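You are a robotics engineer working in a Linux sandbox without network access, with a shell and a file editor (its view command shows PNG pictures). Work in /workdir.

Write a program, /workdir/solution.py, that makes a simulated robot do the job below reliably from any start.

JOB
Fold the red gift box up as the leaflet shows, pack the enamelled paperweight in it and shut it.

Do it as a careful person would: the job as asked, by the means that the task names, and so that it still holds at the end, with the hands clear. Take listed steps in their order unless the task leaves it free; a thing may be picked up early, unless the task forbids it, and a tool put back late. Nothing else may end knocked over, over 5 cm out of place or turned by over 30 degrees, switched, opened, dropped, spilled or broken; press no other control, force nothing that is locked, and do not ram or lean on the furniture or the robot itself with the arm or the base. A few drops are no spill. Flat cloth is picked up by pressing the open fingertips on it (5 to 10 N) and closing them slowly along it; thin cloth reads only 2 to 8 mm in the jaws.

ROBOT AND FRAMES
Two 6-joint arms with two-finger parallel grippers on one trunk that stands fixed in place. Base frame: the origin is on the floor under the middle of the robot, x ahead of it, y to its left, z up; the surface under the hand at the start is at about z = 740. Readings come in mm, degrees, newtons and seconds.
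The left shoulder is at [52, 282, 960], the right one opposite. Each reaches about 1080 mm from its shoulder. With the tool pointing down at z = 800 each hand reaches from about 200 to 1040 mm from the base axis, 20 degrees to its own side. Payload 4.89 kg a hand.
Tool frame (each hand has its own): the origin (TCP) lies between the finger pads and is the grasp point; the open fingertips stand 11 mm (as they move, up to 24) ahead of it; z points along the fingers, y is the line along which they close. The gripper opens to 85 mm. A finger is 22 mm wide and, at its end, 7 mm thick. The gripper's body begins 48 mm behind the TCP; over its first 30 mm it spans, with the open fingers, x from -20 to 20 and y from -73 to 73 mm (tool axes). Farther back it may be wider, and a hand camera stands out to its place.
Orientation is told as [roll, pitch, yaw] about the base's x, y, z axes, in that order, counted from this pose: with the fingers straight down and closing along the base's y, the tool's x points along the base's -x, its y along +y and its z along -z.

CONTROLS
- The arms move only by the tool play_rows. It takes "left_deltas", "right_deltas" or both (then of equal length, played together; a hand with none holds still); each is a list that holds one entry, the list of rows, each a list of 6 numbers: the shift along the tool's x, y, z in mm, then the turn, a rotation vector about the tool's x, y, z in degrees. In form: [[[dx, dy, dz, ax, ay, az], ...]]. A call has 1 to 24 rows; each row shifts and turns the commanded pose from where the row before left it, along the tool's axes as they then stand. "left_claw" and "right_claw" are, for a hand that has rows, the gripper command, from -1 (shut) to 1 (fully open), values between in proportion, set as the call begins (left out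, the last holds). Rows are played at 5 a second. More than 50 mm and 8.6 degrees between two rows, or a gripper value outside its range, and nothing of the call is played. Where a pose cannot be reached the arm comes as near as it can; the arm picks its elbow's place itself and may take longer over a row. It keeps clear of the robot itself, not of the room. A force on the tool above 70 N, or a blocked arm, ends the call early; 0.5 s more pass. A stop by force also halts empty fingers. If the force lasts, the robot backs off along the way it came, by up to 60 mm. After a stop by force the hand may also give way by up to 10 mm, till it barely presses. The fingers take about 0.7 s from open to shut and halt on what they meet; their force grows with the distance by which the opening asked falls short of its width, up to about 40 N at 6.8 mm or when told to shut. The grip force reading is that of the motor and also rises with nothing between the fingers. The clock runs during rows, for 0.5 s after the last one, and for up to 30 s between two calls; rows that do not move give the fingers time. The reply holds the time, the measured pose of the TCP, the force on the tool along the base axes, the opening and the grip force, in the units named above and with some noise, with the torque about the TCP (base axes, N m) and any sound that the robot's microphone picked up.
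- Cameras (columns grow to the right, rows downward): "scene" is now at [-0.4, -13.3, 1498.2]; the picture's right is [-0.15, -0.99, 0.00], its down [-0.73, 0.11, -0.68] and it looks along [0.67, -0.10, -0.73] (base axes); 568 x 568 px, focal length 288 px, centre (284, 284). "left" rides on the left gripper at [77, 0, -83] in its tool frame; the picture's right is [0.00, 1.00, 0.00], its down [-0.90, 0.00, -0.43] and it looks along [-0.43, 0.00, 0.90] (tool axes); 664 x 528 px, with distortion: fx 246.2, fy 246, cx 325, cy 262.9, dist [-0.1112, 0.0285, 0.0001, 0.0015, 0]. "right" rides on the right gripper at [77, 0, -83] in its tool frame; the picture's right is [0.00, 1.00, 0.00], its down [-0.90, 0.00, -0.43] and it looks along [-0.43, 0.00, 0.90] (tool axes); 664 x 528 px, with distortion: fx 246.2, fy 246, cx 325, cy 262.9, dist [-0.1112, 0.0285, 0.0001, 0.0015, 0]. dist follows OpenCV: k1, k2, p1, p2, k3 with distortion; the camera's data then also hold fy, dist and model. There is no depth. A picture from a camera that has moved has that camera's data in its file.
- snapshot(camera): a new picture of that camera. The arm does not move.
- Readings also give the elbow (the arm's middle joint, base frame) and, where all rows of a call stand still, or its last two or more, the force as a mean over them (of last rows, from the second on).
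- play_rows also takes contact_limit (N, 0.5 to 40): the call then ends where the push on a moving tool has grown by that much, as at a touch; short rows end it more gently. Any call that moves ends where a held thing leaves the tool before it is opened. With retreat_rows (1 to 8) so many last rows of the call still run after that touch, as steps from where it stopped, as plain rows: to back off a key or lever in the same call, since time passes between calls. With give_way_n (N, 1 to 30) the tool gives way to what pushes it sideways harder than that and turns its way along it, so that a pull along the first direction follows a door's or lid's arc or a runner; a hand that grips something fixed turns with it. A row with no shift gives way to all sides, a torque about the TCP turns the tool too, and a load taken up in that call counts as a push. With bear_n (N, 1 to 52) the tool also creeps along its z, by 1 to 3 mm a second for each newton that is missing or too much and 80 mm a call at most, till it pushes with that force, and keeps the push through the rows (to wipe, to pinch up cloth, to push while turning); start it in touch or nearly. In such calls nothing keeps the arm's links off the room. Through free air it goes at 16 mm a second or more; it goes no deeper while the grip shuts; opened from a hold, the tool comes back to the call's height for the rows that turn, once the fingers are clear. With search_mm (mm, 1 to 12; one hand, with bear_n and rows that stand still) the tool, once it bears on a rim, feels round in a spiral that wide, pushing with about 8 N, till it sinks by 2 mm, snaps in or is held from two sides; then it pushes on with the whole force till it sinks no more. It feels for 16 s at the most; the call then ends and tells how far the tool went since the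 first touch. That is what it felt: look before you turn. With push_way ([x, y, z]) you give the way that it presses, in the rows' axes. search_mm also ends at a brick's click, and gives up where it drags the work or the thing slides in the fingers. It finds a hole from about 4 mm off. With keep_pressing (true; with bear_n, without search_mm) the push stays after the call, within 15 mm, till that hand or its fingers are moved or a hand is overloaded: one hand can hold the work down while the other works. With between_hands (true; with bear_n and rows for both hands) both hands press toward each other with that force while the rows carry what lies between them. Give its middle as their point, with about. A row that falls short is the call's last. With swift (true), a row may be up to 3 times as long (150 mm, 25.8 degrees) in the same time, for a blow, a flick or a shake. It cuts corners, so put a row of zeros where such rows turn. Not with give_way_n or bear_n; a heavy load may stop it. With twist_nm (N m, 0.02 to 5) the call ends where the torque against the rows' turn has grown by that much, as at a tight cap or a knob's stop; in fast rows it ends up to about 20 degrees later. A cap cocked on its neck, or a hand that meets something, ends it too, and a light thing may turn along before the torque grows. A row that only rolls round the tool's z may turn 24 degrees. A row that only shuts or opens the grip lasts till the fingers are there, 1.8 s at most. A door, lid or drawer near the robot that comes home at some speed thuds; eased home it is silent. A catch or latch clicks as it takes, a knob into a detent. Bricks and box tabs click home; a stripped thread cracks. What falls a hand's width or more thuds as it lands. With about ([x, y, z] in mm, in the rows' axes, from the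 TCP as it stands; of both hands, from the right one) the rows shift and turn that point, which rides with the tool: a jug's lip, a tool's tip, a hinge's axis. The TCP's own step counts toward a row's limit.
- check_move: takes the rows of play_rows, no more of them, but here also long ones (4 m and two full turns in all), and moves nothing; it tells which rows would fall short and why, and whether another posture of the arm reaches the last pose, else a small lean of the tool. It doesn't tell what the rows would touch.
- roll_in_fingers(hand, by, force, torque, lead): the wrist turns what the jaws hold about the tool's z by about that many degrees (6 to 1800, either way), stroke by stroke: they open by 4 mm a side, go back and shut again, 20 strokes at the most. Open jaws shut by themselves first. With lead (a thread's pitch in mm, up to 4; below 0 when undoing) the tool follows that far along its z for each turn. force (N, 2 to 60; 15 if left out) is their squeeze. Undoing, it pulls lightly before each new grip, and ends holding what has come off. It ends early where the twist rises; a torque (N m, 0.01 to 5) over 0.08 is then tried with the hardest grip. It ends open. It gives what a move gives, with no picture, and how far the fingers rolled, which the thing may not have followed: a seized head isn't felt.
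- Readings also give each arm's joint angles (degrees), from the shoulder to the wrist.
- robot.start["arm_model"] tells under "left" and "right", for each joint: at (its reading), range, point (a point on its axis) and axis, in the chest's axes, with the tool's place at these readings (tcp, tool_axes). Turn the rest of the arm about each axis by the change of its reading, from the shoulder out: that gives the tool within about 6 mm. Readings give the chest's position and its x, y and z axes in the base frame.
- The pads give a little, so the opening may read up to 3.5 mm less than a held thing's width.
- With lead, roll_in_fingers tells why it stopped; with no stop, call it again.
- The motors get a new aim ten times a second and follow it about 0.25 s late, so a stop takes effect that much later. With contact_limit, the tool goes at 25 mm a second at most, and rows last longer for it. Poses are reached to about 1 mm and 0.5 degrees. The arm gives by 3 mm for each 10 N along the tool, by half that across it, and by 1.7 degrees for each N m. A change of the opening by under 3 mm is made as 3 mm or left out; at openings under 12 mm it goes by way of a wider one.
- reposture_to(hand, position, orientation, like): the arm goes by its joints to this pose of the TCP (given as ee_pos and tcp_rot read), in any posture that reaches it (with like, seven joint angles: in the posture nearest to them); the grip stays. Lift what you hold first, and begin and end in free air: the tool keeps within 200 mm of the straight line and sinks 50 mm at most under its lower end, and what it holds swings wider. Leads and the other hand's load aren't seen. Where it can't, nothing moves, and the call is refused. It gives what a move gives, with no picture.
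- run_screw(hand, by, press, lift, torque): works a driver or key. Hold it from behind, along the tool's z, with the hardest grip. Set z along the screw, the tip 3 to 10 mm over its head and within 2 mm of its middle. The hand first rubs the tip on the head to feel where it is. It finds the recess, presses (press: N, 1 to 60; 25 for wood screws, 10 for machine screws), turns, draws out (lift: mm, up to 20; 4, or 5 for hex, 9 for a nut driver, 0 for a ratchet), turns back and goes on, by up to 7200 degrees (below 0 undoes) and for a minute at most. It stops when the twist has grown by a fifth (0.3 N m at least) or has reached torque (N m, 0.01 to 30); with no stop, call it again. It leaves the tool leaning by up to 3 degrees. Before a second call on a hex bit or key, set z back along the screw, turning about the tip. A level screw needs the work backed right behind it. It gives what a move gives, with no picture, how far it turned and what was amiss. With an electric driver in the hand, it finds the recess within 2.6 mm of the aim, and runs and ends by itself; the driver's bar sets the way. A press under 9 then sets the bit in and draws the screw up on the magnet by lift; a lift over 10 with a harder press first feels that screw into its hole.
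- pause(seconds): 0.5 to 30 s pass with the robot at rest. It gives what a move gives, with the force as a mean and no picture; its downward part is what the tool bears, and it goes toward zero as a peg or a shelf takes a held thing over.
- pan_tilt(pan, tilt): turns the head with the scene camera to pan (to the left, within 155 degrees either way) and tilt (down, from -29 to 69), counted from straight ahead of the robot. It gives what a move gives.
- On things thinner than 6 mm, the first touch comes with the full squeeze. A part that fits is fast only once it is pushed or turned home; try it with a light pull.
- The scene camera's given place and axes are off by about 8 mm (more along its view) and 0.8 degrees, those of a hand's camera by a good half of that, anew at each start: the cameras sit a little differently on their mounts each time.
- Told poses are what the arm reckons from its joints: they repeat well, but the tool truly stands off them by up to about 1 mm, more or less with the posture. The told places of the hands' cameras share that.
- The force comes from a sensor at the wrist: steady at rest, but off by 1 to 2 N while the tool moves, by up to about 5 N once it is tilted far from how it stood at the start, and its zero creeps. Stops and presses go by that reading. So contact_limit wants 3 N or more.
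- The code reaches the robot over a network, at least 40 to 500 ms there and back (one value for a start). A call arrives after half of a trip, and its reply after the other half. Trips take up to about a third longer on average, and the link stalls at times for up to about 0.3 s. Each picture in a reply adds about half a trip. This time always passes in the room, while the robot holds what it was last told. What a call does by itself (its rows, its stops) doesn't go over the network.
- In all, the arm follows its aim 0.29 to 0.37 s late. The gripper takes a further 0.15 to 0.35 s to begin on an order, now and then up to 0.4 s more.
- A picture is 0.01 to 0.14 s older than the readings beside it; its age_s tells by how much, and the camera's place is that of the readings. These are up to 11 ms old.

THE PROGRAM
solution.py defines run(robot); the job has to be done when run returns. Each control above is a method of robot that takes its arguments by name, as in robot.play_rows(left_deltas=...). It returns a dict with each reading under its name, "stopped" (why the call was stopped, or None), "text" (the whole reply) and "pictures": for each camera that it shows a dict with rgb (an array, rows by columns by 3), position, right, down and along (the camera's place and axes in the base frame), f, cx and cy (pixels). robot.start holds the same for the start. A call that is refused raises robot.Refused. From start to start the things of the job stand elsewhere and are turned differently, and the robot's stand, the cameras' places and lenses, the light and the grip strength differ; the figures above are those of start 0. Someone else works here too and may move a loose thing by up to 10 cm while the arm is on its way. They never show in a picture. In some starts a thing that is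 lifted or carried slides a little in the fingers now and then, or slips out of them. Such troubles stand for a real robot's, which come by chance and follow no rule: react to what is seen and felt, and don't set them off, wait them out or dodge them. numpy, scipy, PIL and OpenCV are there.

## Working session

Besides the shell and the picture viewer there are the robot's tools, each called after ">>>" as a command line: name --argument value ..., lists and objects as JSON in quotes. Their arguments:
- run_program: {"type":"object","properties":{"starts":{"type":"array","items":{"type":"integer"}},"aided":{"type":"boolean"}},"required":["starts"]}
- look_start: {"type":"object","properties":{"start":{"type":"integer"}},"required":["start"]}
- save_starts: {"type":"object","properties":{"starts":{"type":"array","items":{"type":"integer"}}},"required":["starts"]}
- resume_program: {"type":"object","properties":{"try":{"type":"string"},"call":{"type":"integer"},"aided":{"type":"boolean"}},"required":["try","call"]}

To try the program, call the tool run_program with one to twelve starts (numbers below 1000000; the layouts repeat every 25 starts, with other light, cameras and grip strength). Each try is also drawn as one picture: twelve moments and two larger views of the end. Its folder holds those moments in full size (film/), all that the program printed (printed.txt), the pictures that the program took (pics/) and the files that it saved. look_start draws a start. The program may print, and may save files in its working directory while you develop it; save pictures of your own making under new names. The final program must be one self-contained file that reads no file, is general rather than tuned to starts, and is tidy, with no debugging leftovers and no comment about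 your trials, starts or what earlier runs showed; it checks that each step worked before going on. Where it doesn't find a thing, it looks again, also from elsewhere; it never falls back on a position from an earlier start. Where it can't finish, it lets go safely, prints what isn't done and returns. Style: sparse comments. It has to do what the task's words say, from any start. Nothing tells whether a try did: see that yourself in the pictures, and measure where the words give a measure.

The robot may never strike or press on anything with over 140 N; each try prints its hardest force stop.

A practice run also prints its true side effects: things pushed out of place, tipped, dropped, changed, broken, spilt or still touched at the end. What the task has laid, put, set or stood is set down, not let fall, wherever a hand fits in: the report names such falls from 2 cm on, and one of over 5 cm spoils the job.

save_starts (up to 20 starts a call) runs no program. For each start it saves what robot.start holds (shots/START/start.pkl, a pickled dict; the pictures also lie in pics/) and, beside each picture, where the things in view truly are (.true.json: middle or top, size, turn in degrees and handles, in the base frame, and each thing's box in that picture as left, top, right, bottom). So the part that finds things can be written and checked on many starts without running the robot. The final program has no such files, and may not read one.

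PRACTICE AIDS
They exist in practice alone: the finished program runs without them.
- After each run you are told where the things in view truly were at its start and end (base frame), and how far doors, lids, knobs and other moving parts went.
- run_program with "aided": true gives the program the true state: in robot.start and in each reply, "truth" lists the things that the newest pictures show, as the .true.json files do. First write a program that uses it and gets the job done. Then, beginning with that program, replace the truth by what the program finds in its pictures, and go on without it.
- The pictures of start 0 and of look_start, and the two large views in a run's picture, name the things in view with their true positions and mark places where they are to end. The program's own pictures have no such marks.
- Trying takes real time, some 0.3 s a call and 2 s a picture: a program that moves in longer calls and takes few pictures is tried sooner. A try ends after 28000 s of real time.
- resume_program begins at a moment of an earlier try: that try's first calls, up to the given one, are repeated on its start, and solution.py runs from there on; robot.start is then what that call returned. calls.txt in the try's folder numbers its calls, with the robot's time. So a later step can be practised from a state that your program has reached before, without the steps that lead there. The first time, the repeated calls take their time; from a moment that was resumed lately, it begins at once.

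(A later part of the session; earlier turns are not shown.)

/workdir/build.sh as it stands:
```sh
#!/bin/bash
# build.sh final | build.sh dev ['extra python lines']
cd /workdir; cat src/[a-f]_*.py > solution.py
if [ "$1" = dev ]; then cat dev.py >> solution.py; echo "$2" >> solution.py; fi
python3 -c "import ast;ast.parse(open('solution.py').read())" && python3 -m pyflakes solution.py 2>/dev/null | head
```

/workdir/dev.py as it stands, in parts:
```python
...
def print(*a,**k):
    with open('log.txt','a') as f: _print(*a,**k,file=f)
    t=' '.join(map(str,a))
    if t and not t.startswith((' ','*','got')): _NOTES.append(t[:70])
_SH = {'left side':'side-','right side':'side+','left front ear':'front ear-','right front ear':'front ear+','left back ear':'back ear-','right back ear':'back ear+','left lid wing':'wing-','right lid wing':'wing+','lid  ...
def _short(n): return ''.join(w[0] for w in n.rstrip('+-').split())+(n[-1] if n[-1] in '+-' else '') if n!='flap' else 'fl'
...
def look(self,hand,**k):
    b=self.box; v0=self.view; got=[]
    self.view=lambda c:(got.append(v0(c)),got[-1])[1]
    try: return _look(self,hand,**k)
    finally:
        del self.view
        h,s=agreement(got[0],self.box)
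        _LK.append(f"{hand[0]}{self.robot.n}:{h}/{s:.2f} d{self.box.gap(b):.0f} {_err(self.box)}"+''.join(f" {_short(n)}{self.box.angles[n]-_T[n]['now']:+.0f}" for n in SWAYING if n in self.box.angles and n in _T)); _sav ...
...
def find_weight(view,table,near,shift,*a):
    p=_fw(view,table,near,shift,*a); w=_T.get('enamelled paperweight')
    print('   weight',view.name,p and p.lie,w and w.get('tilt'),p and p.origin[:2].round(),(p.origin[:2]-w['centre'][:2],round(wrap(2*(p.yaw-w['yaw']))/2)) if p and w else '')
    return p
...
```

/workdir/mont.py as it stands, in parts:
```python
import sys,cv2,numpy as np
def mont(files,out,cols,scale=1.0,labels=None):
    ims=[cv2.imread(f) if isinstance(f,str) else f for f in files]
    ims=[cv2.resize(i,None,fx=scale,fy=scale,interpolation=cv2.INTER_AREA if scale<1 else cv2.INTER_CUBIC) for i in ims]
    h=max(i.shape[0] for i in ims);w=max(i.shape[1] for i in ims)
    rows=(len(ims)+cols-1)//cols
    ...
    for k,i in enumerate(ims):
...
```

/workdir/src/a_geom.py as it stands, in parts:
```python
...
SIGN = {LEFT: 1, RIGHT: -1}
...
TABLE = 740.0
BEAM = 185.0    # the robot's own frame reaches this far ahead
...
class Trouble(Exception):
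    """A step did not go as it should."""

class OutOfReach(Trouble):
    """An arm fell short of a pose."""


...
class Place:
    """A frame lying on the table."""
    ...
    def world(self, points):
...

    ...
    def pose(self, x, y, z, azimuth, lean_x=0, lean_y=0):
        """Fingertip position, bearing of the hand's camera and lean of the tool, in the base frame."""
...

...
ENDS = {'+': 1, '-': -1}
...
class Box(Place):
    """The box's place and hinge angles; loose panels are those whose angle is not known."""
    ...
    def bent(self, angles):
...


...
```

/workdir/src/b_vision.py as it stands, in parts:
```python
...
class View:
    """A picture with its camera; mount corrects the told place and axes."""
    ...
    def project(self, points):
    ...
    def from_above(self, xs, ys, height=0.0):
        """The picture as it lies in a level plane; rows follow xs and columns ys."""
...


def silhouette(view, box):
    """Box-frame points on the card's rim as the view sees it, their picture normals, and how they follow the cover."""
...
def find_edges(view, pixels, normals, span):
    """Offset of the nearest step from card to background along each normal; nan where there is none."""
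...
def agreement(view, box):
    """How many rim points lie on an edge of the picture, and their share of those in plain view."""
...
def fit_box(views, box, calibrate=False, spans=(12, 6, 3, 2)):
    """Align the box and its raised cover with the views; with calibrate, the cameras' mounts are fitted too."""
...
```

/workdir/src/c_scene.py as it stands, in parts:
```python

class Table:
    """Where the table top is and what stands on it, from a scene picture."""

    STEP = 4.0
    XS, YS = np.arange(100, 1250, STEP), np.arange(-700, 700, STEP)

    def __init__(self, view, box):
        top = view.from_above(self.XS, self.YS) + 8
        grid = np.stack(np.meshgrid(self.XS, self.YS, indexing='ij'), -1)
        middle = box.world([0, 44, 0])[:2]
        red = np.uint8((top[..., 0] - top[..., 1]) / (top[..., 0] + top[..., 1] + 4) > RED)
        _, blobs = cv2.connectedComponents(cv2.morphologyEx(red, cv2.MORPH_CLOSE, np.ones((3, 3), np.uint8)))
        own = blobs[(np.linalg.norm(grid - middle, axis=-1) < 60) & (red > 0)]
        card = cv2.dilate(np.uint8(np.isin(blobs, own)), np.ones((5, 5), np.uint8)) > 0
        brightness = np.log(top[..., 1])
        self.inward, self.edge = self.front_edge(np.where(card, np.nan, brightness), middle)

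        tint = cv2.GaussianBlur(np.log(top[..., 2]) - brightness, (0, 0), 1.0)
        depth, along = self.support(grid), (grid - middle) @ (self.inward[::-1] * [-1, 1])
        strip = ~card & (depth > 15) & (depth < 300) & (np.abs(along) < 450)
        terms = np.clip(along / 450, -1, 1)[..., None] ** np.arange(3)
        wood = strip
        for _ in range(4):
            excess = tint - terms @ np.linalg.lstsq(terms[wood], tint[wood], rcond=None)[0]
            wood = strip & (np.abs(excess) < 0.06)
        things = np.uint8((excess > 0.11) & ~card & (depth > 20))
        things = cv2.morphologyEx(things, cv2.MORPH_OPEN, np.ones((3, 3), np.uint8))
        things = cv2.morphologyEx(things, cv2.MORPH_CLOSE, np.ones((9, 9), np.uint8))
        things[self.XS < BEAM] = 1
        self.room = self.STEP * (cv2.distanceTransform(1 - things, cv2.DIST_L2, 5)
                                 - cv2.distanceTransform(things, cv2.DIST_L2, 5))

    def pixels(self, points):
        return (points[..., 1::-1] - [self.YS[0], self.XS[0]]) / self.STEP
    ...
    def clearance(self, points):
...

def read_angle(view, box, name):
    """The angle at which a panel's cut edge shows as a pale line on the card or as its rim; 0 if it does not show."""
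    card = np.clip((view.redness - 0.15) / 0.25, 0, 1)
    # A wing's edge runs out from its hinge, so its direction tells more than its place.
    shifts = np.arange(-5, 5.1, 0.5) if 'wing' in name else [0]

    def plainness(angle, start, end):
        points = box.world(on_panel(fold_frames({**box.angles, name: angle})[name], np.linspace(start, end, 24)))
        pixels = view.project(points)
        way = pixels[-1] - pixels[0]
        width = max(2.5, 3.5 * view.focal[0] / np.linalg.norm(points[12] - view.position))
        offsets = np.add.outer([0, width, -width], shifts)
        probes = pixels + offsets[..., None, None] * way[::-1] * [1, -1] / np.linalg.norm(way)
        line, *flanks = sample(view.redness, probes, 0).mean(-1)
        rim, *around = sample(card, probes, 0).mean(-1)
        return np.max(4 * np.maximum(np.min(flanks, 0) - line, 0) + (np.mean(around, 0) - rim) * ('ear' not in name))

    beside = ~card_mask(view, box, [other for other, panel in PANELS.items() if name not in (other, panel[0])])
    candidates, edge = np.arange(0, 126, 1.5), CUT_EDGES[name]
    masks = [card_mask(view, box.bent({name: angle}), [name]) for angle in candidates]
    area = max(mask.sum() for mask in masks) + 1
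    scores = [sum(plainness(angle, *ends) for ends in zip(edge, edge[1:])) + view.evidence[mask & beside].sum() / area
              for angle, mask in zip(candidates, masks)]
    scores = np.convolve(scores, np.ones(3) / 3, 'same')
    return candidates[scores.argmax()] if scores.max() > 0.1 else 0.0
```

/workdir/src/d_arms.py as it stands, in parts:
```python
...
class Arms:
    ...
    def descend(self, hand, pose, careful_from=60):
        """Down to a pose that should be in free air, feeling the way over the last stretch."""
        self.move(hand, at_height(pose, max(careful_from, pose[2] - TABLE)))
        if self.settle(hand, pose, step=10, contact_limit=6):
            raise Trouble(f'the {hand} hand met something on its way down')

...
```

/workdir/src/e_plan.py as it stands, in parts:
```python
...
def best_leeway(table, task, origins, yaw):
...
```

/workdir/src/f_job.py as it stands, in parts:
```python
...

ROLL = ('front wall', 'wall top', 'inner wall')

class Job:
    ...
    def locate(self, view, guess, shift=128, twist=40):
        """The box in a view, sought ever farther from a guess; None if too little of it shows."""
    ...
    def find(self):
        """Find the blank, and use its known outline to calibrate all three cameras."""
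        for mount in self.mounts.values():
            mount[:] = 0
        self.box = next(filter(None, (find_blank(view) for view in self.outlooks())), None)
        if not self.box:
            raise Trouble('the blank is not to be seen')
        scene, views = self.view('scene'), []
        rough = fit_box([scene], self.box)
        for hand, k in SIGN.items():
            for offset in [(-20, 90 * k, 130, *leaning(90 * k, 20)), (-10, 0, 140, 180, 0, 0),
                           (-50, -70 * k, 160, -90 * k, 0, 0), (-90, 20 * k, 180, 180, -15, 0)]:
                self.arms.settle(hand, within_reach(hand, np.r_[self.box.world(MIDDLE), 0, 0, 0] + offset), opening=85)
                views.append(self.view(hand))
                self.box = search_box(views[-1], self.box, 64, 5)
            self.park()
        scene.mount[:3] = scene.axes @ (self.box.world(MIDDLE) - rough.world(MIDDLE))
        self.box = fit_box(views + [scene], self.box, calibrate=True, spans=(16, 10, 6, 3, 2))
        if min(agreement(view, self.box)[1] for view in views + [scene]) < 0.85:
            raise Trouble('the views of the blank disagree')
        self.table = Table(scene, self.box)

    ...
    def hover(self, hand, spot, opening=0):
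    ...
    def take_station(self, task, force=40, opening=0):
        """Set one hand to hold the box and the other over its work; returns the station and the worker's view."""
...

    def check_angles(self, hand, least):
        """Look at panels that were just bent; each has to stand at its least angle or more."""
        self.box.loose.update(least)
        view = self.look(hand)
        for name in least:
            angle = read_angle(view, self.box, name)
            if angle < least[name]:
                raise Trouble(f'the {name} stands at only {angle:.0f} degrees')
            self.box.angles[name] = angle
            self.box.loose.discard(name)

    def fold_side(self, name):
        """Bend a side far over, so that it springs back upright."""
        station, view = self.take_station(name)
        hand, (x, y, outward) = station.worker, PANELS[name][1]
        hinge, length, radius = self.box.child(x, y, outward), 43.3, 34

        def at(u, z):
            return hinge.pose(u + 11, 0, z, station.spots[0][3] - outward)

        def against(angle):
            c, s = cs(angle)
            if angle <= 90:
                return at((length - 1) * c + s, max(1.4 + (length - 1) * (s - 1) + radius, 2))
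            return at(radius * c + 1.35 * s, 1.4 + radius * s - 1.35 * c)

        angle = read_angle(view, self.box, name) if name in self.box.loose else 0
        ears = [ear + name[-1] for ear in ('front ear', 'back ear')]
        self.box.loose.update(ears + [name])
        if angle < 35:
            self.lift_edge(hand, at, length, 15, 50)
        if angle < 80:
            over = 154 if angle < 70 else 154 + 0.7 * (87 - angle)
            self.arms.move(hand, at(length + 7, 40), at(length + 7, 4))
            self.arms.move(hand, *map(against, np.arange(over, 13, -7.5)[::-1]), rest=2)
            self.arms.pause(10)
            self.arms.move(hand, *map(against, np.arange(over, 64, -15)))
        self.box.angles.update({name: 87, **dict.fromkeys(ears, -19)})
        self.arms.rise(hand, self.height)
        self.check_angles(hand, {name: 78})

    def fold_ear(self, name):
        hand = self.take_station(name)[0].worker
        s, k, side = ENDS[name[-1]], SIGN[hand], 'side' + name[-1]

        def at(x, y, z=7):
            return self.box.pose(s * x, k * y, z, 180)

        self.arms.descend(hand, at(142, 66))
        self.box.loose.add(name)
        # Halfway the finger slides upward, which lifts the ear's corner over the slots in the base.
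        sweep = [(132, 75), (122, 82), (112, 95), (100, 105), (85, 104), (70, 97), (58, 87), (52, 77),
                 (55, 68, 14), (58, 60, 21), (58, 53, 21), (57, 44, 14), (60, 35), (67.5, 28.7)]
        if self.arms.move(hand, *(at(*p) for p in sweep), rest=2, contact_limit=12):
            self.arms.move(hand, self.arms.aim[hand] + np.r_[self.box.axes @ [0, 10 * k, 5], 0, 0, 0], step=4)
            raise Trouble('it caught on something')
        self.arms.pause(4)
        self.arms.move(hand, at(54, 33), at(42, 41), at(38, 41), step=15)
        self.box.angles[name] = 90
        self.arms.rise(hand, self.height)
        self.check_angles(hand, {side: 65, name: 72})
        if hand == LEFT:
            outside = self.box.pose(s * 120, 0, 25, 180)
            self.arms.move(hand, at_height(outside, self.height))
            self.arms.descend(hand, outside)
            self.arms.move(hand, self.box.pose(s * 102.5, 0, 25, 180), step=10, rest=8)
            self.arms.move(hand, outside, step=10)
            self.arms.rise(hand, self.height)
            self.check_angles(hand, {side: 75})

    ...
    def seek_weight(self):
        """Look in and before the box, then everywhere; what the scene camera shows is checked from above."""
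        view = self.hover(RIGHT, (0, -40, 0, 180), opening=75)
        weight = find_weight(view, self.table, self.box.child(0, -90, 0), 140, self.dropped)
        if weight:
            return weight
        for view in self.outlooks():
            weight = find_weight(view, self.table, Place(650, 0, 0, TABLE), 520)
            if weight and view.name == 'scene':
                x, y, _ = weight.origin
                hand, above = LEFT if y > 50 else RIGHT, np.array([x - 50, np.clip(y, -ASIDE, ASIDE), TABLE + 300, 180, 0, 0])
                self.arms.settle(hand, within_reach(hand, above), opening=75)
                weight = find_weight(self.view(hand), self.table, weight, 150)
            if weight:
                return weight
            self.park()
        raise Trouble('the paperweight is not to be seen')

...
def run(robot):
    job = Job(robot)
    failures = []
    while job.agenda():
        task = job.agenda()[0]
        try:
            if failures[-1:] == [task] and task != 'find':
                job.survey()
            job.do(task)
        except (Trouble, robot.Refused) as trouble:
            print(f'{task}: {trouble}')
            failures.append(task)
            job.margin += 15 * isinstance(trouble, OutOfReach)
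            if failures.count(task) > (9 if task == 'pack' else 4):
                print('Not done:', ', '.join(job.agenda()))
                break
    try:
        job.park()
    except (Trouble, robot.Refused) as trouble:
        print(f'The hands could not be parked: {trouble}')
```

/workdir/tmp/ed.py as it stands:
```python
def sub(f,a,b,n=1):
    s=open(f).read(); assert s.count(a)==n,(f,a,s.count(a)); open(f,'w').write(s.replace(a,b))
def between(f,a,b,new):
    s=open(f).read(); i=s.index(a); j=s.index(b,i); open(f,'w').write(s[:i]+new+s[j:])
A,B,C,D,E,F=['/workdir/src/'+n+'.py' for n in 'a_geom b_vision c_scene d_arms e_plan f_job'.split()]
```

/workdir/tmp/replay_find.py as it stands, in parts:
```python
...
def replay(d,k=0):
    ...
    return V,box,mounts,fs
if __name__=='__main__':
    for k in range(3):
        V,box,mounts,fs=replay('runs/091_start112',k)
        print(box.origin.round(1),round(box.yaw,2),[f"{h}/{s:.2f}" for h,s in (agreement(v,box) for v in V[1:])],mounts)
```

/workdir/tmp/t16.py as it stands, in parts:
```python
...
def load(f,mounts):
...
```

View /workdir/tmp/a.png

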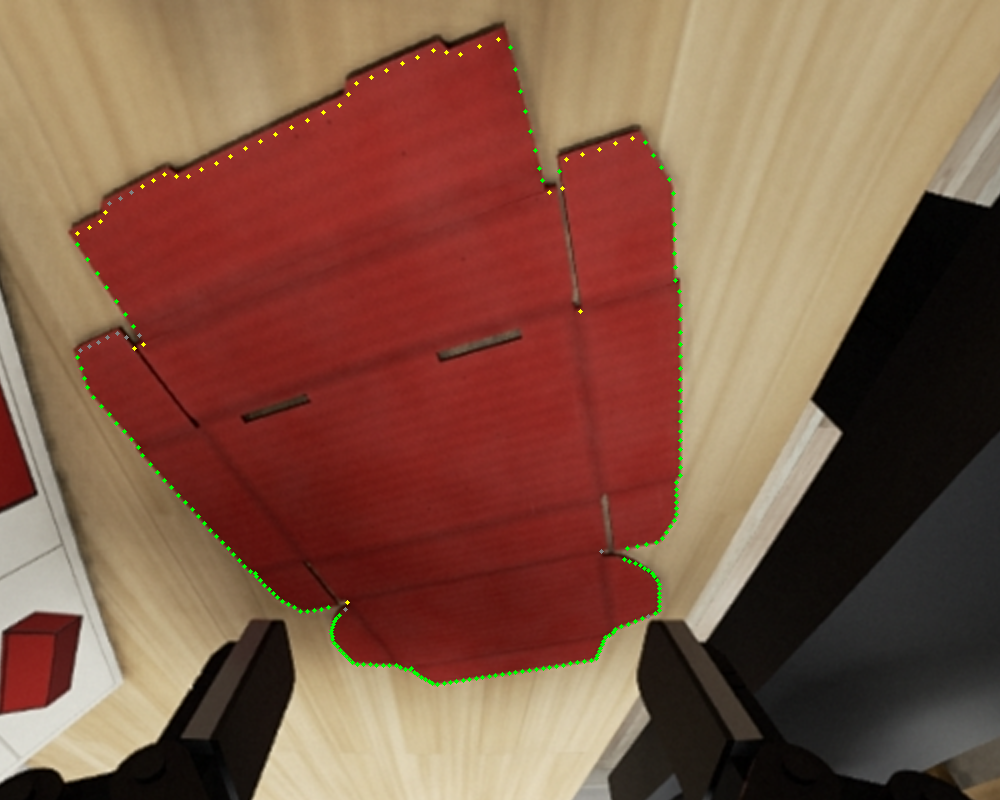

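```bash
cd /workdir && sed -n 108,150p src/b_vision.py; grep -n "MOUNT_ERROR" src/*.py | head -3; cat > tmp/x.py <<'E'
exec(open('tmp/replay_find.py').read().split("if __name__")[0])
from multiprocessing import Pool
def one(d):
    V,box,mounts,fs=replay(d,0)
    a=[agreement(v,box)[1] for v in V[1:]]
    box2=fit_box(V[2:]+[V[1]],box,calibrate=True,spans=(10,8,6,6,4,3,2))
    b=[agreement(v,box2)[1] for v in V[1:]]
    return d[-3:].lstrip('t'),min(a),int(np.argmin(a)),min(b),mounts['left'][2],mounts['right'][2]
if __name__=='__main__':
    ds=sorted(glob.glob('runs/08[089]_*')+glob.glob('runs/09[01]_*'))
    with Pool(os.cpu_count()) as p: R=p.map(one,ds)
    for r in sorted(R,key=lambda r:r[1])[:14]: print('%s %.2f v%d -> %.2f  z %.1f %.1f'%r)
E
nproc; time OMP_NUM_THREADS=1 python3 tmp/x.py
```

```text
def fit_box(views, box, calibrate=False, spans=(12, 6, 3, 2)):
    """Align the box and its raised cover with the views; with calibrate, the cameras' mounts are fitted too."""
    mounts = {view.name: view.mount for view in views} if calibrate else {}
    start = np.r_[box.origin[:2], box.yaw, [box.angles.get(hinge, 0) for hinge in SWAYING], np.zeros(6 * len(mounts))]
    spread = np.concatenate([[30, 30, 10], [4 if hinge in box.angles else 1e-3 for hinge in SWAYING]]
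                            + [np.repeat(MOUNT_ERROR[name], 3) for name in mounts])
    values = np.concatenate([start[:5], *mounts.values()])

    def placed(v):
        for k, mount in enumerate(mounts.values()):
            mount[:] = v[5 + 6 * k:11 + 6 * k]
        return Box(*v[:3], {**box.angles, **{h: a for h, a in zip(SWAYING, v[3:5]) if h in box.angles}}, box.loose)

    for span in spans:
        now, matches = placed(values), []
        for view in views:
            points, normals, sway = silhouette(view, now)
            pixels = view.project(now.world(points))
            offsets = find_edges(view, pixels, normals, span)
            ok = np.isfinite(offsets)
            scale = 1 / np.hypot(1, np.minimum(points[ok, 2] / 45, 1)) / (span / 4)
            matches.append((view, (points - sway @ values[3:5])[ok], sway[ok], normals[ok],
                            (pixels * normals).sum(1)[ok] + offsets[ok], scale))

        def errors(v):
            trial = placed(v)
            gaps = np.concatenate([((view.project(trial.world(points + sway @ v[3:5])) * normals).sum(1) - aim) * scale
                                   for view, points, sway, normals, aim, scale in matches])
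            return np.r_[gaps / (1 + gaps ** 2 / 2) ** 0.3, (v - start) / spread]

        values = least_squares(errors, values, x_scale=spread, max_nfev=12).x
    return placed(values)


def search_box(view, near, shift, twist):
    """The best-fitting box within a shift and a twist of near."""
    frames = fold_frames(near.angles)
    spots = np.vstack([on_panel(frames[name], 0.85 * rim[::3] + 0.15 * rim.mean(0))
                       for name, (rim, _) in RIMS.items() if near.known(name)])
    evidence = cv2.GaussianBlur(view.evidence, (0, 0), 1.5)
    reach = np.arange(-shift, shift + 1, 8.0)
    shifts = np.pad(grid_of(reach, reach), ((0, 0), (0, 1)))
    found = []
src/b_vision.py:7:MOUNT_ERROR = {'scene': (10.0, 1.0), LEFT: (5.0, 0.6), RIGHT: (5.0, 0.6)}
src/b_vision.py:113:                            + [np.repeat(MOUNT_ERROR[name], 3) for name in mounts])
src/f_job.py:11:        self.mounts = {name: np.zeros(6) for name in MOUNT_ERROR}
2
112 0.83 v5 -> 0.83  z -10.3 -1.4
100 0.87 v1 -> 0.87  z 1.7 2.1
64 0.92 v5 -> 0.92  z -10.7 5.3
94 0.93 v7 -> 0.93  z -0.2 -1.6
90 0.93 v7 -> 0.93  z 1.8 -6.9
105 0.93 v7 -> 0.93  z -2.2 -1.5
72 0.93 v7 -> 0.93  z -0.6 -7.0
81 0.94 v6 -> 0.94  z -1.2 -7.8
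104 0.94 v7 -> 0.94  z 2.4 -9.0
86 0.95 v1 -> 0.95  z -7.8 -8.0
91 0.95 v0 -> 0.95  z -7.9 -0.9
99 0.95 v7 -> 0.95  z -12.5 -9.4
80 0.95 v7 -> 0.95  z 3.7 -10.3
62 0.95 v7 -> 0.95  z 6.6 4.0
real	1m45.918s
user	3m2.402s
sys	0m12.424s
```

```bash
cd /workdir && cat > tmp/x.py <<'E'
exec(open('tmp/replay_find.py').read().split("if __name__")[0])
def rms(v,box):
    points,normals,_=silhouette(v,box); px=v.project(box.world(points)); e=find_edges(v,px,normals,8); e=e[np.isfinite(e)]
    return np.sqrt(np.mean(np.minimum(e**2,16)))
for d in ('091_start112','090_start100','080_start64','090_start99'):
    V,box,mounts,fs=replay('runs/'+d,0)
    f0=[v.focal.copy() for v in V]
    for s in (0.97,0.985,1,1.015,1.03):
        for v,f in zip(V[2:],f0[2:]): v.focal=f*s
        b=fit_box(V[2:]+[V[1]],box,calibrate=True,spans=(10,6,3,2))
        print(d,s,np.round([rms(v,b) for v in V[2:]],2).tolist(),'%.2f'%min(agreement(v,b)[1] for v in V[2:]),mounts['left'][2].round(1),mounts['right'][2].round(1))
E
OMP_NUM_THREADS=1 python3 tmp/x.py; cat runs/091_start112/pics/059_right.json
```

```text
091_start112 0.97 [1.53, 0.78, 0.47, 0.95, 0.81, 0.74, 0.69, 0.6] 0.88 -1.5 7.2
091_start112 0.985 [0.92, 0.77, 0.61, 0.77, 0.98, 0.67, 0.65, 0.44] 0.97 -5.9 3.2
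091_start112 1 [0.68, 0.79, 0.47, 0.67, 1.79, 0.57, 0.58, 0.39] 0.83 -10.3 -1.4
091_start112 1.015 [0.66, 0.73, 0.56, 0.58, 1.72, 0.52, 0.66, 0.49] 0.82 -14.4 -5.5
091_start112 1.03 [0.88, 0.75, 0.63, 0.64, 1.49, 0.64, 0.68, 0.67] 0.80 -18.6 -9.7
090_start100 0.97 [1.74, 0.75, 0.64, 0.83, 1.12, 0.72, 0.94, 0.69] 0.83 9.5 9.6
090_start100 0.985 [1.71, 0.69, 0.8, 0.64, 0.85, 0.65, 0.81, 0.46] 0.85 5.6 5.9
090_start100 1 [1.61, 0.6, 0.97, 0.53, 1.06, 0.6, 0.64, 0.44] 0.87 1.7 2.1
090_start100 1.015 [1.28, 0.6, 0.85, 0.53, 1.71, 0.59, 0.72, 0.51] 0.87 -2.5 -2.0
090_start100 1.03 [1.53, 0.68, 1.02, 0.62, 1.86, 0.55, 0.88, 0.62] 0.85 -6.5 -6.2
080_start64 0.97 [1.7, 0.72, 0.56, 0.87, 0.74, 0.77, 0.77, 0.6] 0.83 -2.0 13.5
080_start64 0.985 [1.06, 0.71, 0.72, 0.66, 0.78, 0.68, 0.65, 0.49] 0.96 -6.4 9.6
080_start64 1 [0.76, 0.64, 0.65, 0.55, 1.64, 0.61, 0.61, 0.41] 0.92 -10.7 5.3
080_start64 1.015 [0.78, 0.65, 0.67, 0.59, 1.74, 0.59, 0.63, 0.52] 0.82 -14.8 1.2
080_start64 1.03 [1.11, 0.68, 0.71, 0.67, 1.46, 0.69, 0.62, 0.74] 0.80 -19.0 -3.0
090_start99 0.97 [0.8, 0.56, 0.42, 0.61, 0.95, 0.5, 0.54, 0.52] 0.94 -3.9 -1.1
090_start99 0.985 [0.7, 0.44, 0.4, 0.55, 0.81, 0.38, 0.58, 0.48] 0.95 -8.2 -5.3
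090_start99 1 [0.81, 0.43, 0.45, 0.58, 0.67, 0.37, 0.56, 0.35] 0.95 -12.5 -9.4
090_start99 1.015 [1.3, 0.43, 0.52, 0.61, 0.8, 0.43, 0.52, 0.41] 0.94 -16.8 -13.6
090_start99 1.03 [1.7, 0.54, 0.65, 0.7, 1.13, 0.51, 0.56, 0.59] 0.86 -21.2 -17.8
{"position": [367.8, -153.1, 943.9], "right": [-1.0, 0.0044, 0.0009], "down": [0.0038, 0.701, 0.7132], "along": [0.0025, 0.7132, -0.701], "f": 246.2, "cx": 325.0, "cy": 262.9, "fy": 246.0, "dist": [-0.1112, 0.0285, 0.0001, 0.0015, 0], "model": "radial", "age_s": 0.092}
```

```bash
cd /workdir && grep -n "class Weight" -A14 src/*.py; cat > tmp/x.py <<'E'
exec(open('tmp/replay_find.py').read().split("if __name__")[0])
import time
V,box,mounts,fs=replay('runs/091_start112',2)
ims=[]
for n in ('073','297'):
    v=View('scene',load(f'runs/091_start112/pics/{n}_scene.png'),mounts['scene'])
    t=Table(v,box); t0=time.time(); w=find_weight(v,t,Place(650,0,0,TABLE),520); print(time.time()-t0,w and (w.origin,w.yaw))
    print(n,t.clearance(box.pose(0,-165,0,-90)[None]), best_leeway(t,'front wall',box.origin[None,:2],box.yaw))
    top=np.uint8(v.from_above(t.XS,t.YS))[...,::-1].copy(); top[t.room<0]=top[t.room<0]//2+[0,127,0]
    top=cv2.resize(top,None,fx=4,fy=4,interpolation=cv2.INTER_NEAREST)
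    P=lambda p:np.int32(4*t.pixels(np.array(p))+2)
    cv2.polylines(top,[P(w.world([[65,21,0],[65,-21,0],[-65,-21,0],[-65,21,0]]))],True,(255,0,255),1)
    cv2.circle(top,tuple(P(box.world([0,-165,0]))),13,(0,255,255),1)
    ims.append(top[100:750,300:950][::-1,::-1])
cv2.imwrite('tmp/a.png',np.hstack(ims))
E
python3 tmp/x.py
```

```text
src/a_geom.py:161:class Weight(Place):
src/a_geom.py-162-    """The paperweight's place and how it lies."""
src/a_geom.py-163-
src/a_geom.py-164-    FACES = {'upright': (34, 22), 'upside down': (44, 22), 'on edge': (22, 42)}  # width and height of what shows
src/a_geom.py-165-
src/a_geom.py-166-    def __init__(self, x, y, yaw, z, lie):
src/a_geom.py-167-        super().__init__(x, y, yaw, z)
src/a_geom.py-168-        self.lie = lie
src/a_geom.py-169-
src/a_geom.py-170-
src/a_geom.py-171-RIMS = {name: along_outline(panel[2], 6.0) for name, panel in PANELS.items()}
0.4073004722595215 (array([ 422.8, -210.4,  740. ]), -6.0)
073 [43.9] [21.9]
0.43196964263916016 (array([ 501.8, -194.6,  740. ]), -4.0)
297 [30.7] [8.7]
```

View /workdir/tmp/a.png

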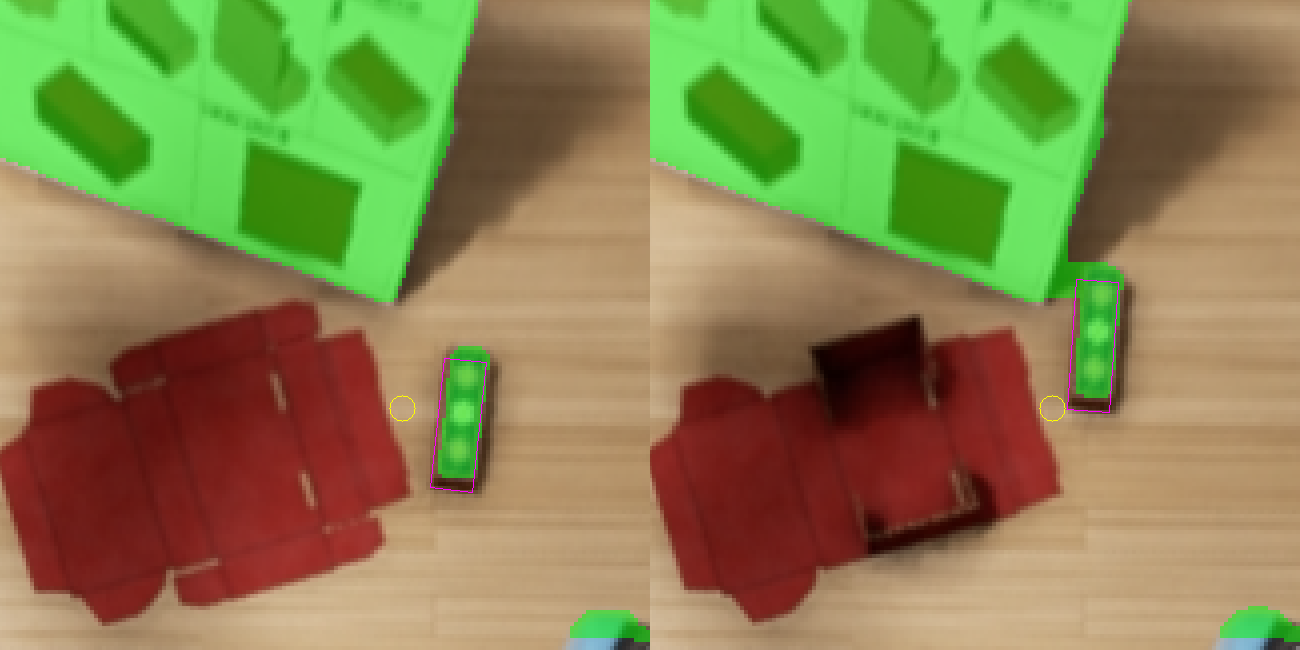

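```bash
cd /workdir && python3 - <<'E'
import sys; sys.path.insert(0,'tmp')
from ed import *
sub(A,'''class OutOfReach(Trouble):
    """An arm fell short of a pose."""
''','''class NoRoom(Trouble):
    """A hand could not get to its work."""


class OutOfReach(NoRoom):
    """An arm fell short of a pose."""
''')
sub(D,"raise Trouble(f'the {hand} hand met something on its way down')","raise NoRoom(f'the {hand} hand met something on its way down')")
sub(F,"job.margin += 15 * isinstance(trouble, OutOfReach)","job.margin += 15 * isinstance(trouble, NoRoom)")
sub(F,"""        if min(agreement(view, self.box)[1] for view in views + [scene]) < 0.85:
""","""        shares = [agreement(view, self.box)[1] for view in views + [scene]]
        if min(shares) < 0.65 or np.mean(shares) < 0.88:
""")
sub(C,"""        things[self.XS < BEAM] = 1
""","""        things[self.XS < BEAM] = 1
        weight = find_weight(view, self, WORKSPACE, 520)
        if weight:
            things[(np.abs((grid - weight.origin[:2]) @ weight.axes[:2, :2]) < [70, 26]).all(-1)] = 1
""")
sub(C,'''

class Table:''','''

WORKSPACE = Place(650, 0, 0, TABLE)


class Table:''')
sub(F,"find_weight(view, self.table, Place(650, 0, 0, TABLE), 520)","find_weight(view, self.table, WORKSPACE, 520)")
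E
head -12 src/c_scene.py; tail -5 src/b_vision.py; grep -n "class Place" -A22 src/a_geom.py
ls runs/091_start111/pics | grep png | tail -32| tr '\n' ' '; echo; ls runs/091_start120/pics | grep png | sed -n 14,50p| tr '\n' ' '
```

```text
WORKSPACE = Place(650, 0, 0, TABLE)


class Table:
    """Where the table top is and what stands on it, from a scene picture."""

    STEP = 4.0
    XS, YS = np.arange(100, 1250, STEP), np.arange(-700, 700, STEP)

    def __init__(self, view, box):
        box = search_box(view, Box(xs[0] + 4 * middles[blob, 1], ys[0] + 4 * middles[blob, 0], 0), 88, 180)
        hits, share = agreement(view, box)
        if hits > 90 and share > 0.7:
            return box
    return None
52:class Place:
53-    """A frame lying on the table."""
54-
55-    def __init__(self, x, y, yaw, z):
56-        self.origin = np.array([x, y, z], float)
57-        self.yaw = yaw
58-        self.axes = turn([0, 0, yaw])
59-
60-    def world(self, points):
61-        return np.asarray(points, float) @ self.axes.T + self.origin
62-
63-    def local(self, points):
64-        return (np.asarray(points, float) - self.origin) @ self.axes
65-
66-    def child(self, x, y, yaw):
67-        return Place(*self.world([x, y, 0])[:2], self.yaw + yaw, self.origin[2])
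68-
69-    def pose(self, x, y, z, azimuth, lean_x=0, lean_y=0):
70-        """Fingertip position, bearing of the hand's camera and lean of the tool, in the base frame."""
71-        return np.r_[self.world([x, y, z]), azimuth + self.yaw, self.axes[:2, :2] @ [lean_x, lean_y]]
72-
73-    def gap(self, other):
74-        """Roughly how far a point at the rim moves from this place to the other."""
220_left.png 228_left.png 236_left.png 244_right.png 281_right.png 289_left.png 307_left.png 313_right.png 322_left.png 345_left.png 349_left.png 371_left.png 374_left.png 389_left.png 394_right.png 400_scene.png 403_right.png 409_right.png 411_right.png 413_right.png 428_right.png 433_scene.png 436_left.png 441_right.png 445_right.png 447_right.png 449_right.png 463_right.png 466_right.png 475_left.png 489_right.png 504_right.png 
044_right.png 054_left.png 076_left.png 085_left.png 096_left.png 102_right.png 111_left.png 141_left.png 150_left.png 159_right.png 168_right.png 171_right.png 181_right.png 189_right.png 198_left.png 208_left.png 216_scene.png 219_left.png 224_right.png 233_left.png 242_left.png 250_left.png 253_left.png 262_left.png 271_left.png 279_left.png 288_right.png 325_right.png 334_left.png 352_left.png 357_right.png 367_left.png 389_left.png 393_left.png 415_left.png 418_left.png 433_left.png 
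```

```bash
cd /workdir && python3 - <<'E'
from mont import mont
a=['runs/091_start111/pics/%s.png'%n for n in ('394_right','413_right','428_right','441_right')]
b=['runs/091_start120/pics/%s.png'%n for n in ('198_left','208_left','233_left','242_left')]
mont(a+b,'tmp/a.png',4,0.72,[f.split('/')[1][-3:]+' '+f.split('/')[-1][:3] for f in a+b])
E
```

```text
(no output)
```

View /workdir/tmp/a.png

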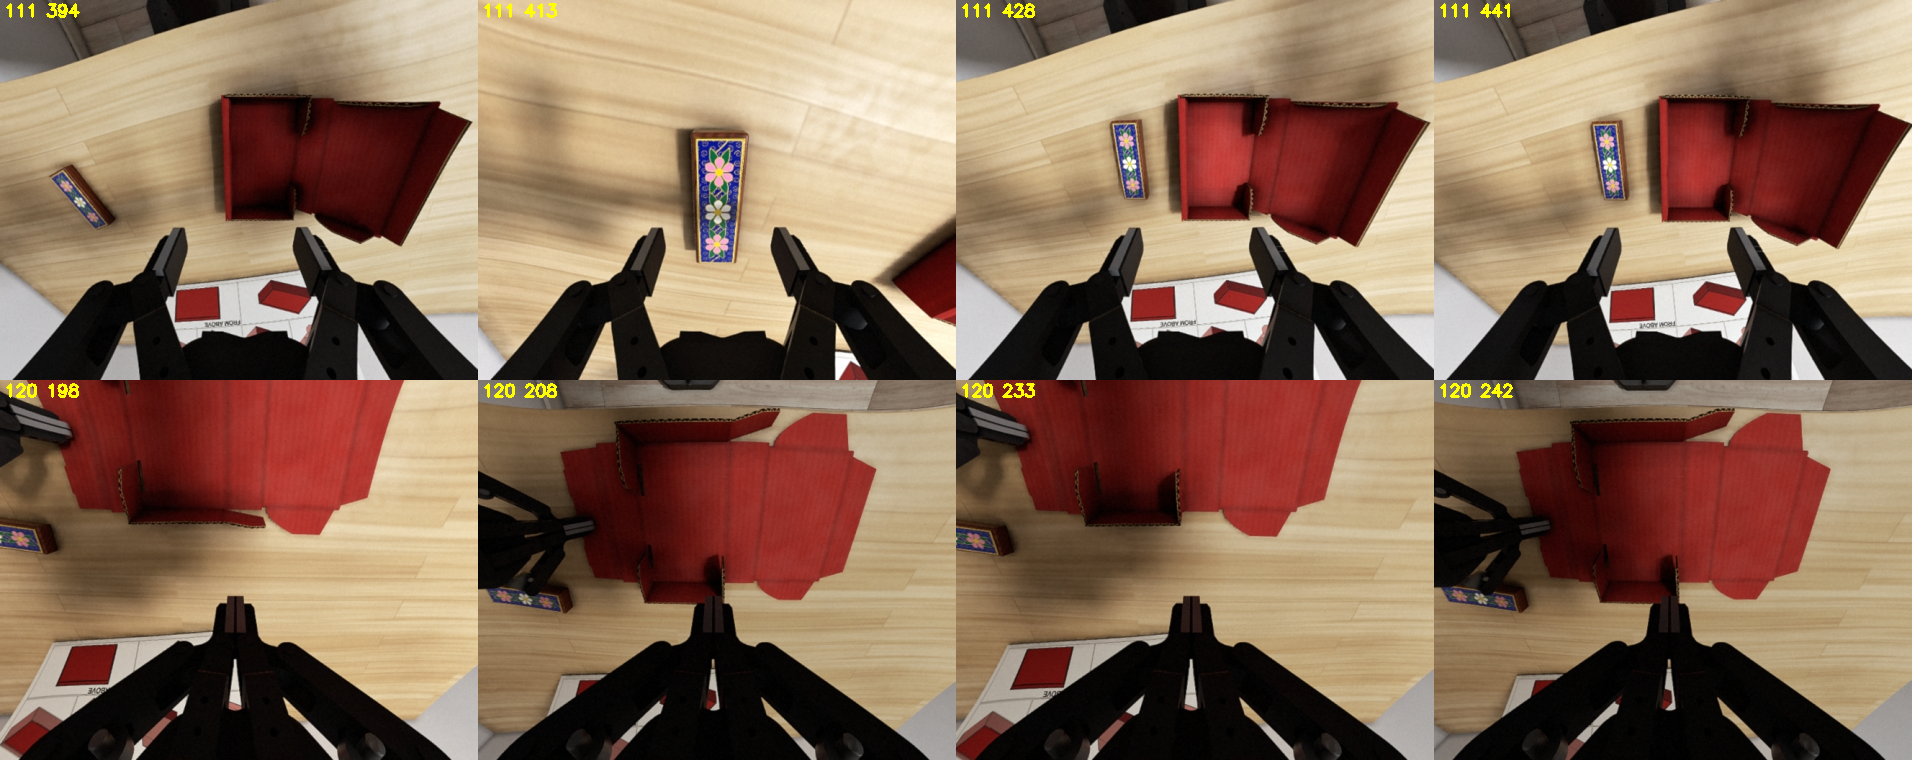

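```bash
cd /workdir && cat > tmp/x.py <<'E'
src=open('tmp/replay_find.py').read().split("if __name__")[0]
exec(src)
code=open('src/c_scene.py').read(); code=code[code.index('def read_angle'):].replace("return candidates[scores.argmax()] if scores.max() > 0.1 else 0.0","return candidates[scores.argmax()],round(scores.max(),3)")
exec(code.replace('def read_angle','def read2'))
V,box,mounts,fs=replay('runs/091_start120',0)
J=Job.__new__(Job)
ang={'side+':87,'side-':87,'front ear+':90,'front ear-':90,'back ear+':90,'back ear-':-19}
for n in ('208','233','242'):
    v=View('left',load(f'runs/091_start120/pics/{n}_left.png'),mounts['left'])
    b=Box(674,69,2,dict(ang),{'back ear+','side+'})
    b=J.locate(v,b); print(n,b.origin.round(),round(b.yaw,1),agreement(v,b),read2(v,b,'side+'),read2(v,b,'back ear+'))
im=[cv2.resize(cv2.imread(f'runs/091_start120/pics/{n}_left.png')[200:350,200:400],None,fx=4,fy=4,interpolation=cv2.INTER_CUBIC) for n in ('208','242')]
cv2.imwrite('tmp/a.png',np.hstack(im))
E
python3 tmp/x.py; grep -n "def see_cover" -A32 src/f_job.py
```

```text
208 [673.  69. 740.] 0.3 (np.int64(178), np.float64(0.8557692307692307)) (np.float64(73.5), np.float64(0.904)) (np.float64(93.0), np.float64(0.605))
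233 [673.  69. 740.] 0.5 (np.int64(95), np.float64(0.9895833333333334)) (np.float64(76.5), np.float64(0.614)) (np.float64(94.5), np.float64(1.306))
242 [673.  69. 740.] 0.3 (np.int64(179), np.float64(0.8605769230769231)) (np.float64(73.5), np.float64(0.91)) (np.float64(96.0), np.float64(0.561))
442:    def see_cover(self, hand, spot=(-30, 235, 0, 180)):
443-        """Find how back wall and lid have come to rest."""
444-        self.box.loose.add('back wall')
445-        view = self.hover(hand, spot, 85)
446-        self.box.loose.discard('back wall')
447-        self.box = match_cover(view, self.box)
448-        return view
449-
450-    def raise_back(self, task):
451-        """Tip the tray up onto its back wall and set it down again; the cover comes halfway up with it."""
452-        arms, station = self.arms, self.take_station(task)[0]
453-        hand, end = station.worker, np.sign(station.spots[1][0])
454-
455-        def at(angle, out=0):
456-            return self.box.pose(*tipped(end, angle, out))
457-
458-        arms.settle(hand, at(0, 110), at(0, 60), opening=30)
459-        self.pinch(hand, at(0), 'side wall')
460-        self.box.loose.add(task)
461-        self.height = 180
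462-        arms.move(hand, *map(at, np.linspace(0, 97, 20)), rest=1, carrying=True)
463-        arms.pause(5)
464-        arms.move(hand, *map(at, np.linspace(97, 0, 20)), rest=1, carrying=True, contact_limit=15)
465-        arms.grip(hand, 30)
466-        arms.move(hand, at(0, 70))
467-        self.box.angles.update(RAISED)
468-        self.see_cover(LEFT)
469-        if self.box.angles['back wall'] < 35:
470-            raise Trouble('the cover sank back')
471-
472-    def fold_wing(self, name):
473-        """Twist a wing inward between the fingers, then squeeze it against the lid."""
474-        arms, hand, s = self.arms, self.take_station(name, 48, 85)[0].worker, ENDS[name[-1]]
```

View /workdir/tmp/a.png

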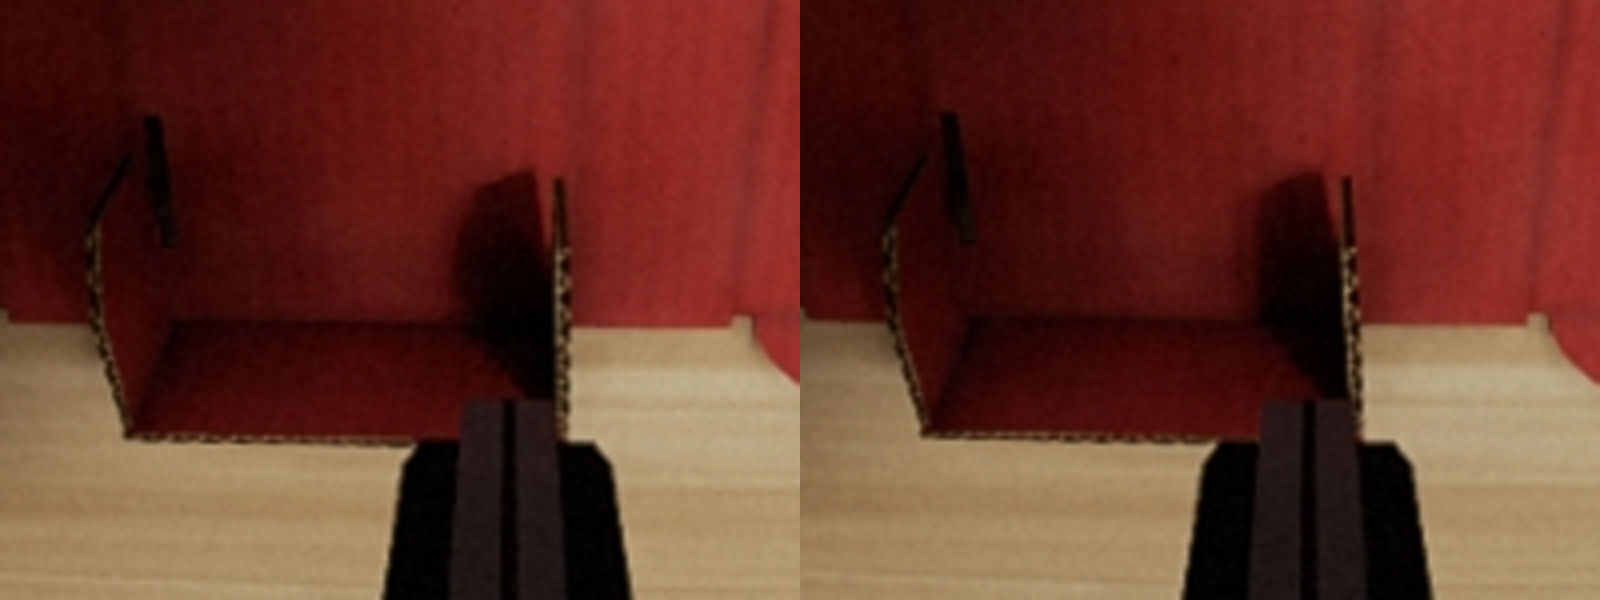

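```bash
cd /workdir && cat >> tmp/x.py <<'E'
for n in ('208','242'):
    v=View('left',load(f'runs/091_start120/pics/{n}_left.png'),mounts['left'])
    for back in (-19,-35):
        b=J.locate(v,Box(674,69,2,{**ang,'back ear-':back,'side-':87},{'back ear+','side+'}))
        print(n,b.origin.round(1),[(s,tuple(map(float,read2(v,b.bent({'side+':s}),'back ear+')))) for s in (69,72,73.5,75,78,82,87)])
E
python3 tmp/x.py | tail -4
```

```text
208 [672.9  69.  740. ] [(69, (99.0, 0.089)), (72, (100.5, 0.036)), (73.5, (94.5, 0.038)), (75, (94.5, 0.086)), (78, (94.5, 0.207)), (82, (93.0, 0.442)), (87, (93.0, 0.605))]
208 [673.   69.1 740. ] [(69, (99.0, 0.089)), (72, (100.5, 0.038)), (73.5, (94.5, 0.035)), (75, (94.5, 0.083)), (78, (94.5, 0.203)), (82, (93.0, 0.433)), (87, (93.0, 0.598))]
242 [672.8  68.7 740. ] [(69, (96.0, 0.084)), (72, (96.0, 0.125)), (73.5, (96.0, 0.144)), (75, (96.0, 0.164)), (78, (96.0, 0.236)), (82, (96.0, 0.396)), (87, (96.0, 0.561))]
242 [672.9  68.8 740. ] [(69, (96.0, 0.084)), (72, (96.0, 0.124)), (73.5, (96.0, 0.144)), (75, (96.0, 0.164)), (78, (96.0, 0.233)), (82, (96.0, 0.392)), (87, (96.0, 0.552))]
```

```bash
cd /workdir && python3 - <<'E'
import sys; sys.path.insert(0,'tmp')
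from ed import *
sub(F,'''    def check_angles(self, hand, least):
        """Look at panels that were just bent; each has to stand at its least angle or more."""
        self.box.loose.update(least)
        view = self.look(hand)
        for name in least:
            angle = read_angle(view, self.box, name)
            if angle < least[name]:
                raise Trouble(f'the {name} stands at only {angle:.0f} degrees')
            self.box.angles[name] = angle
            self.box.loose.discard(name)
''','''    def check_angles(self, station, least):
        """Look at panels that were just bent, if need be from a second place; each has to reach its least angle."""
        def fault(view):
            for name in least:
                angle = read_angle(view, self.box, name)
                if angle < least[name]:
                    return f'the {name} stands at only {angle:.0f} degrees'
                self.box.angles[name] = angle
                self.box.loose.discard(name)
            return None

        self.box.loose.update(least)
        complaint = fault(self.look(station.worker)) and fault(self.hover(station.worker, station.spots[0]))
        if complaint:
            raise Trouble(complaint)
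''')
sub(F,"self.check_angles(hand, {name: 78})","self.check_angles(station, {name: 78})")
sub(F,"self.check_angles(hand, {side: 65, name: 72})","self.check_angles(station, {side: 65, name: 72})")
sub(F,"self.check_angles(hand, {side: 75})","self.check_angles(station, {side: 75})")
sub(F,"""        hand = self.take_station(name)[0].worker
        s, k, side = ENDS[name[-1]], SIGN[hand], 'side' + name[-1]
""","""        station = self.take_station(name)[0]
        hand, s, k, side = station.worker, ENDS[name[-1]], SIGN[station.worker], 'side' + name[-1]
""")
E
grep -n "check_angles" src/*.py; ./build.sh dev ""; grep -n "find_weight" dev.py
```

```text
src/f_job.py:315:    def check_angles(self, station, least):
src/f_job.py:359:        self.check_angles(station, {name: 78})
src/f_job.py:380:        self.check_angles(station, {side: 65, name: 72})
src/f_job.py:388:            self.check_angles(station, {side: 75})
src/f_job.py:510:        self.check_angles(hand, {name: 82})
107:_fw=find_weight
108:def find_weight(view,table,near,shift,*a):
```

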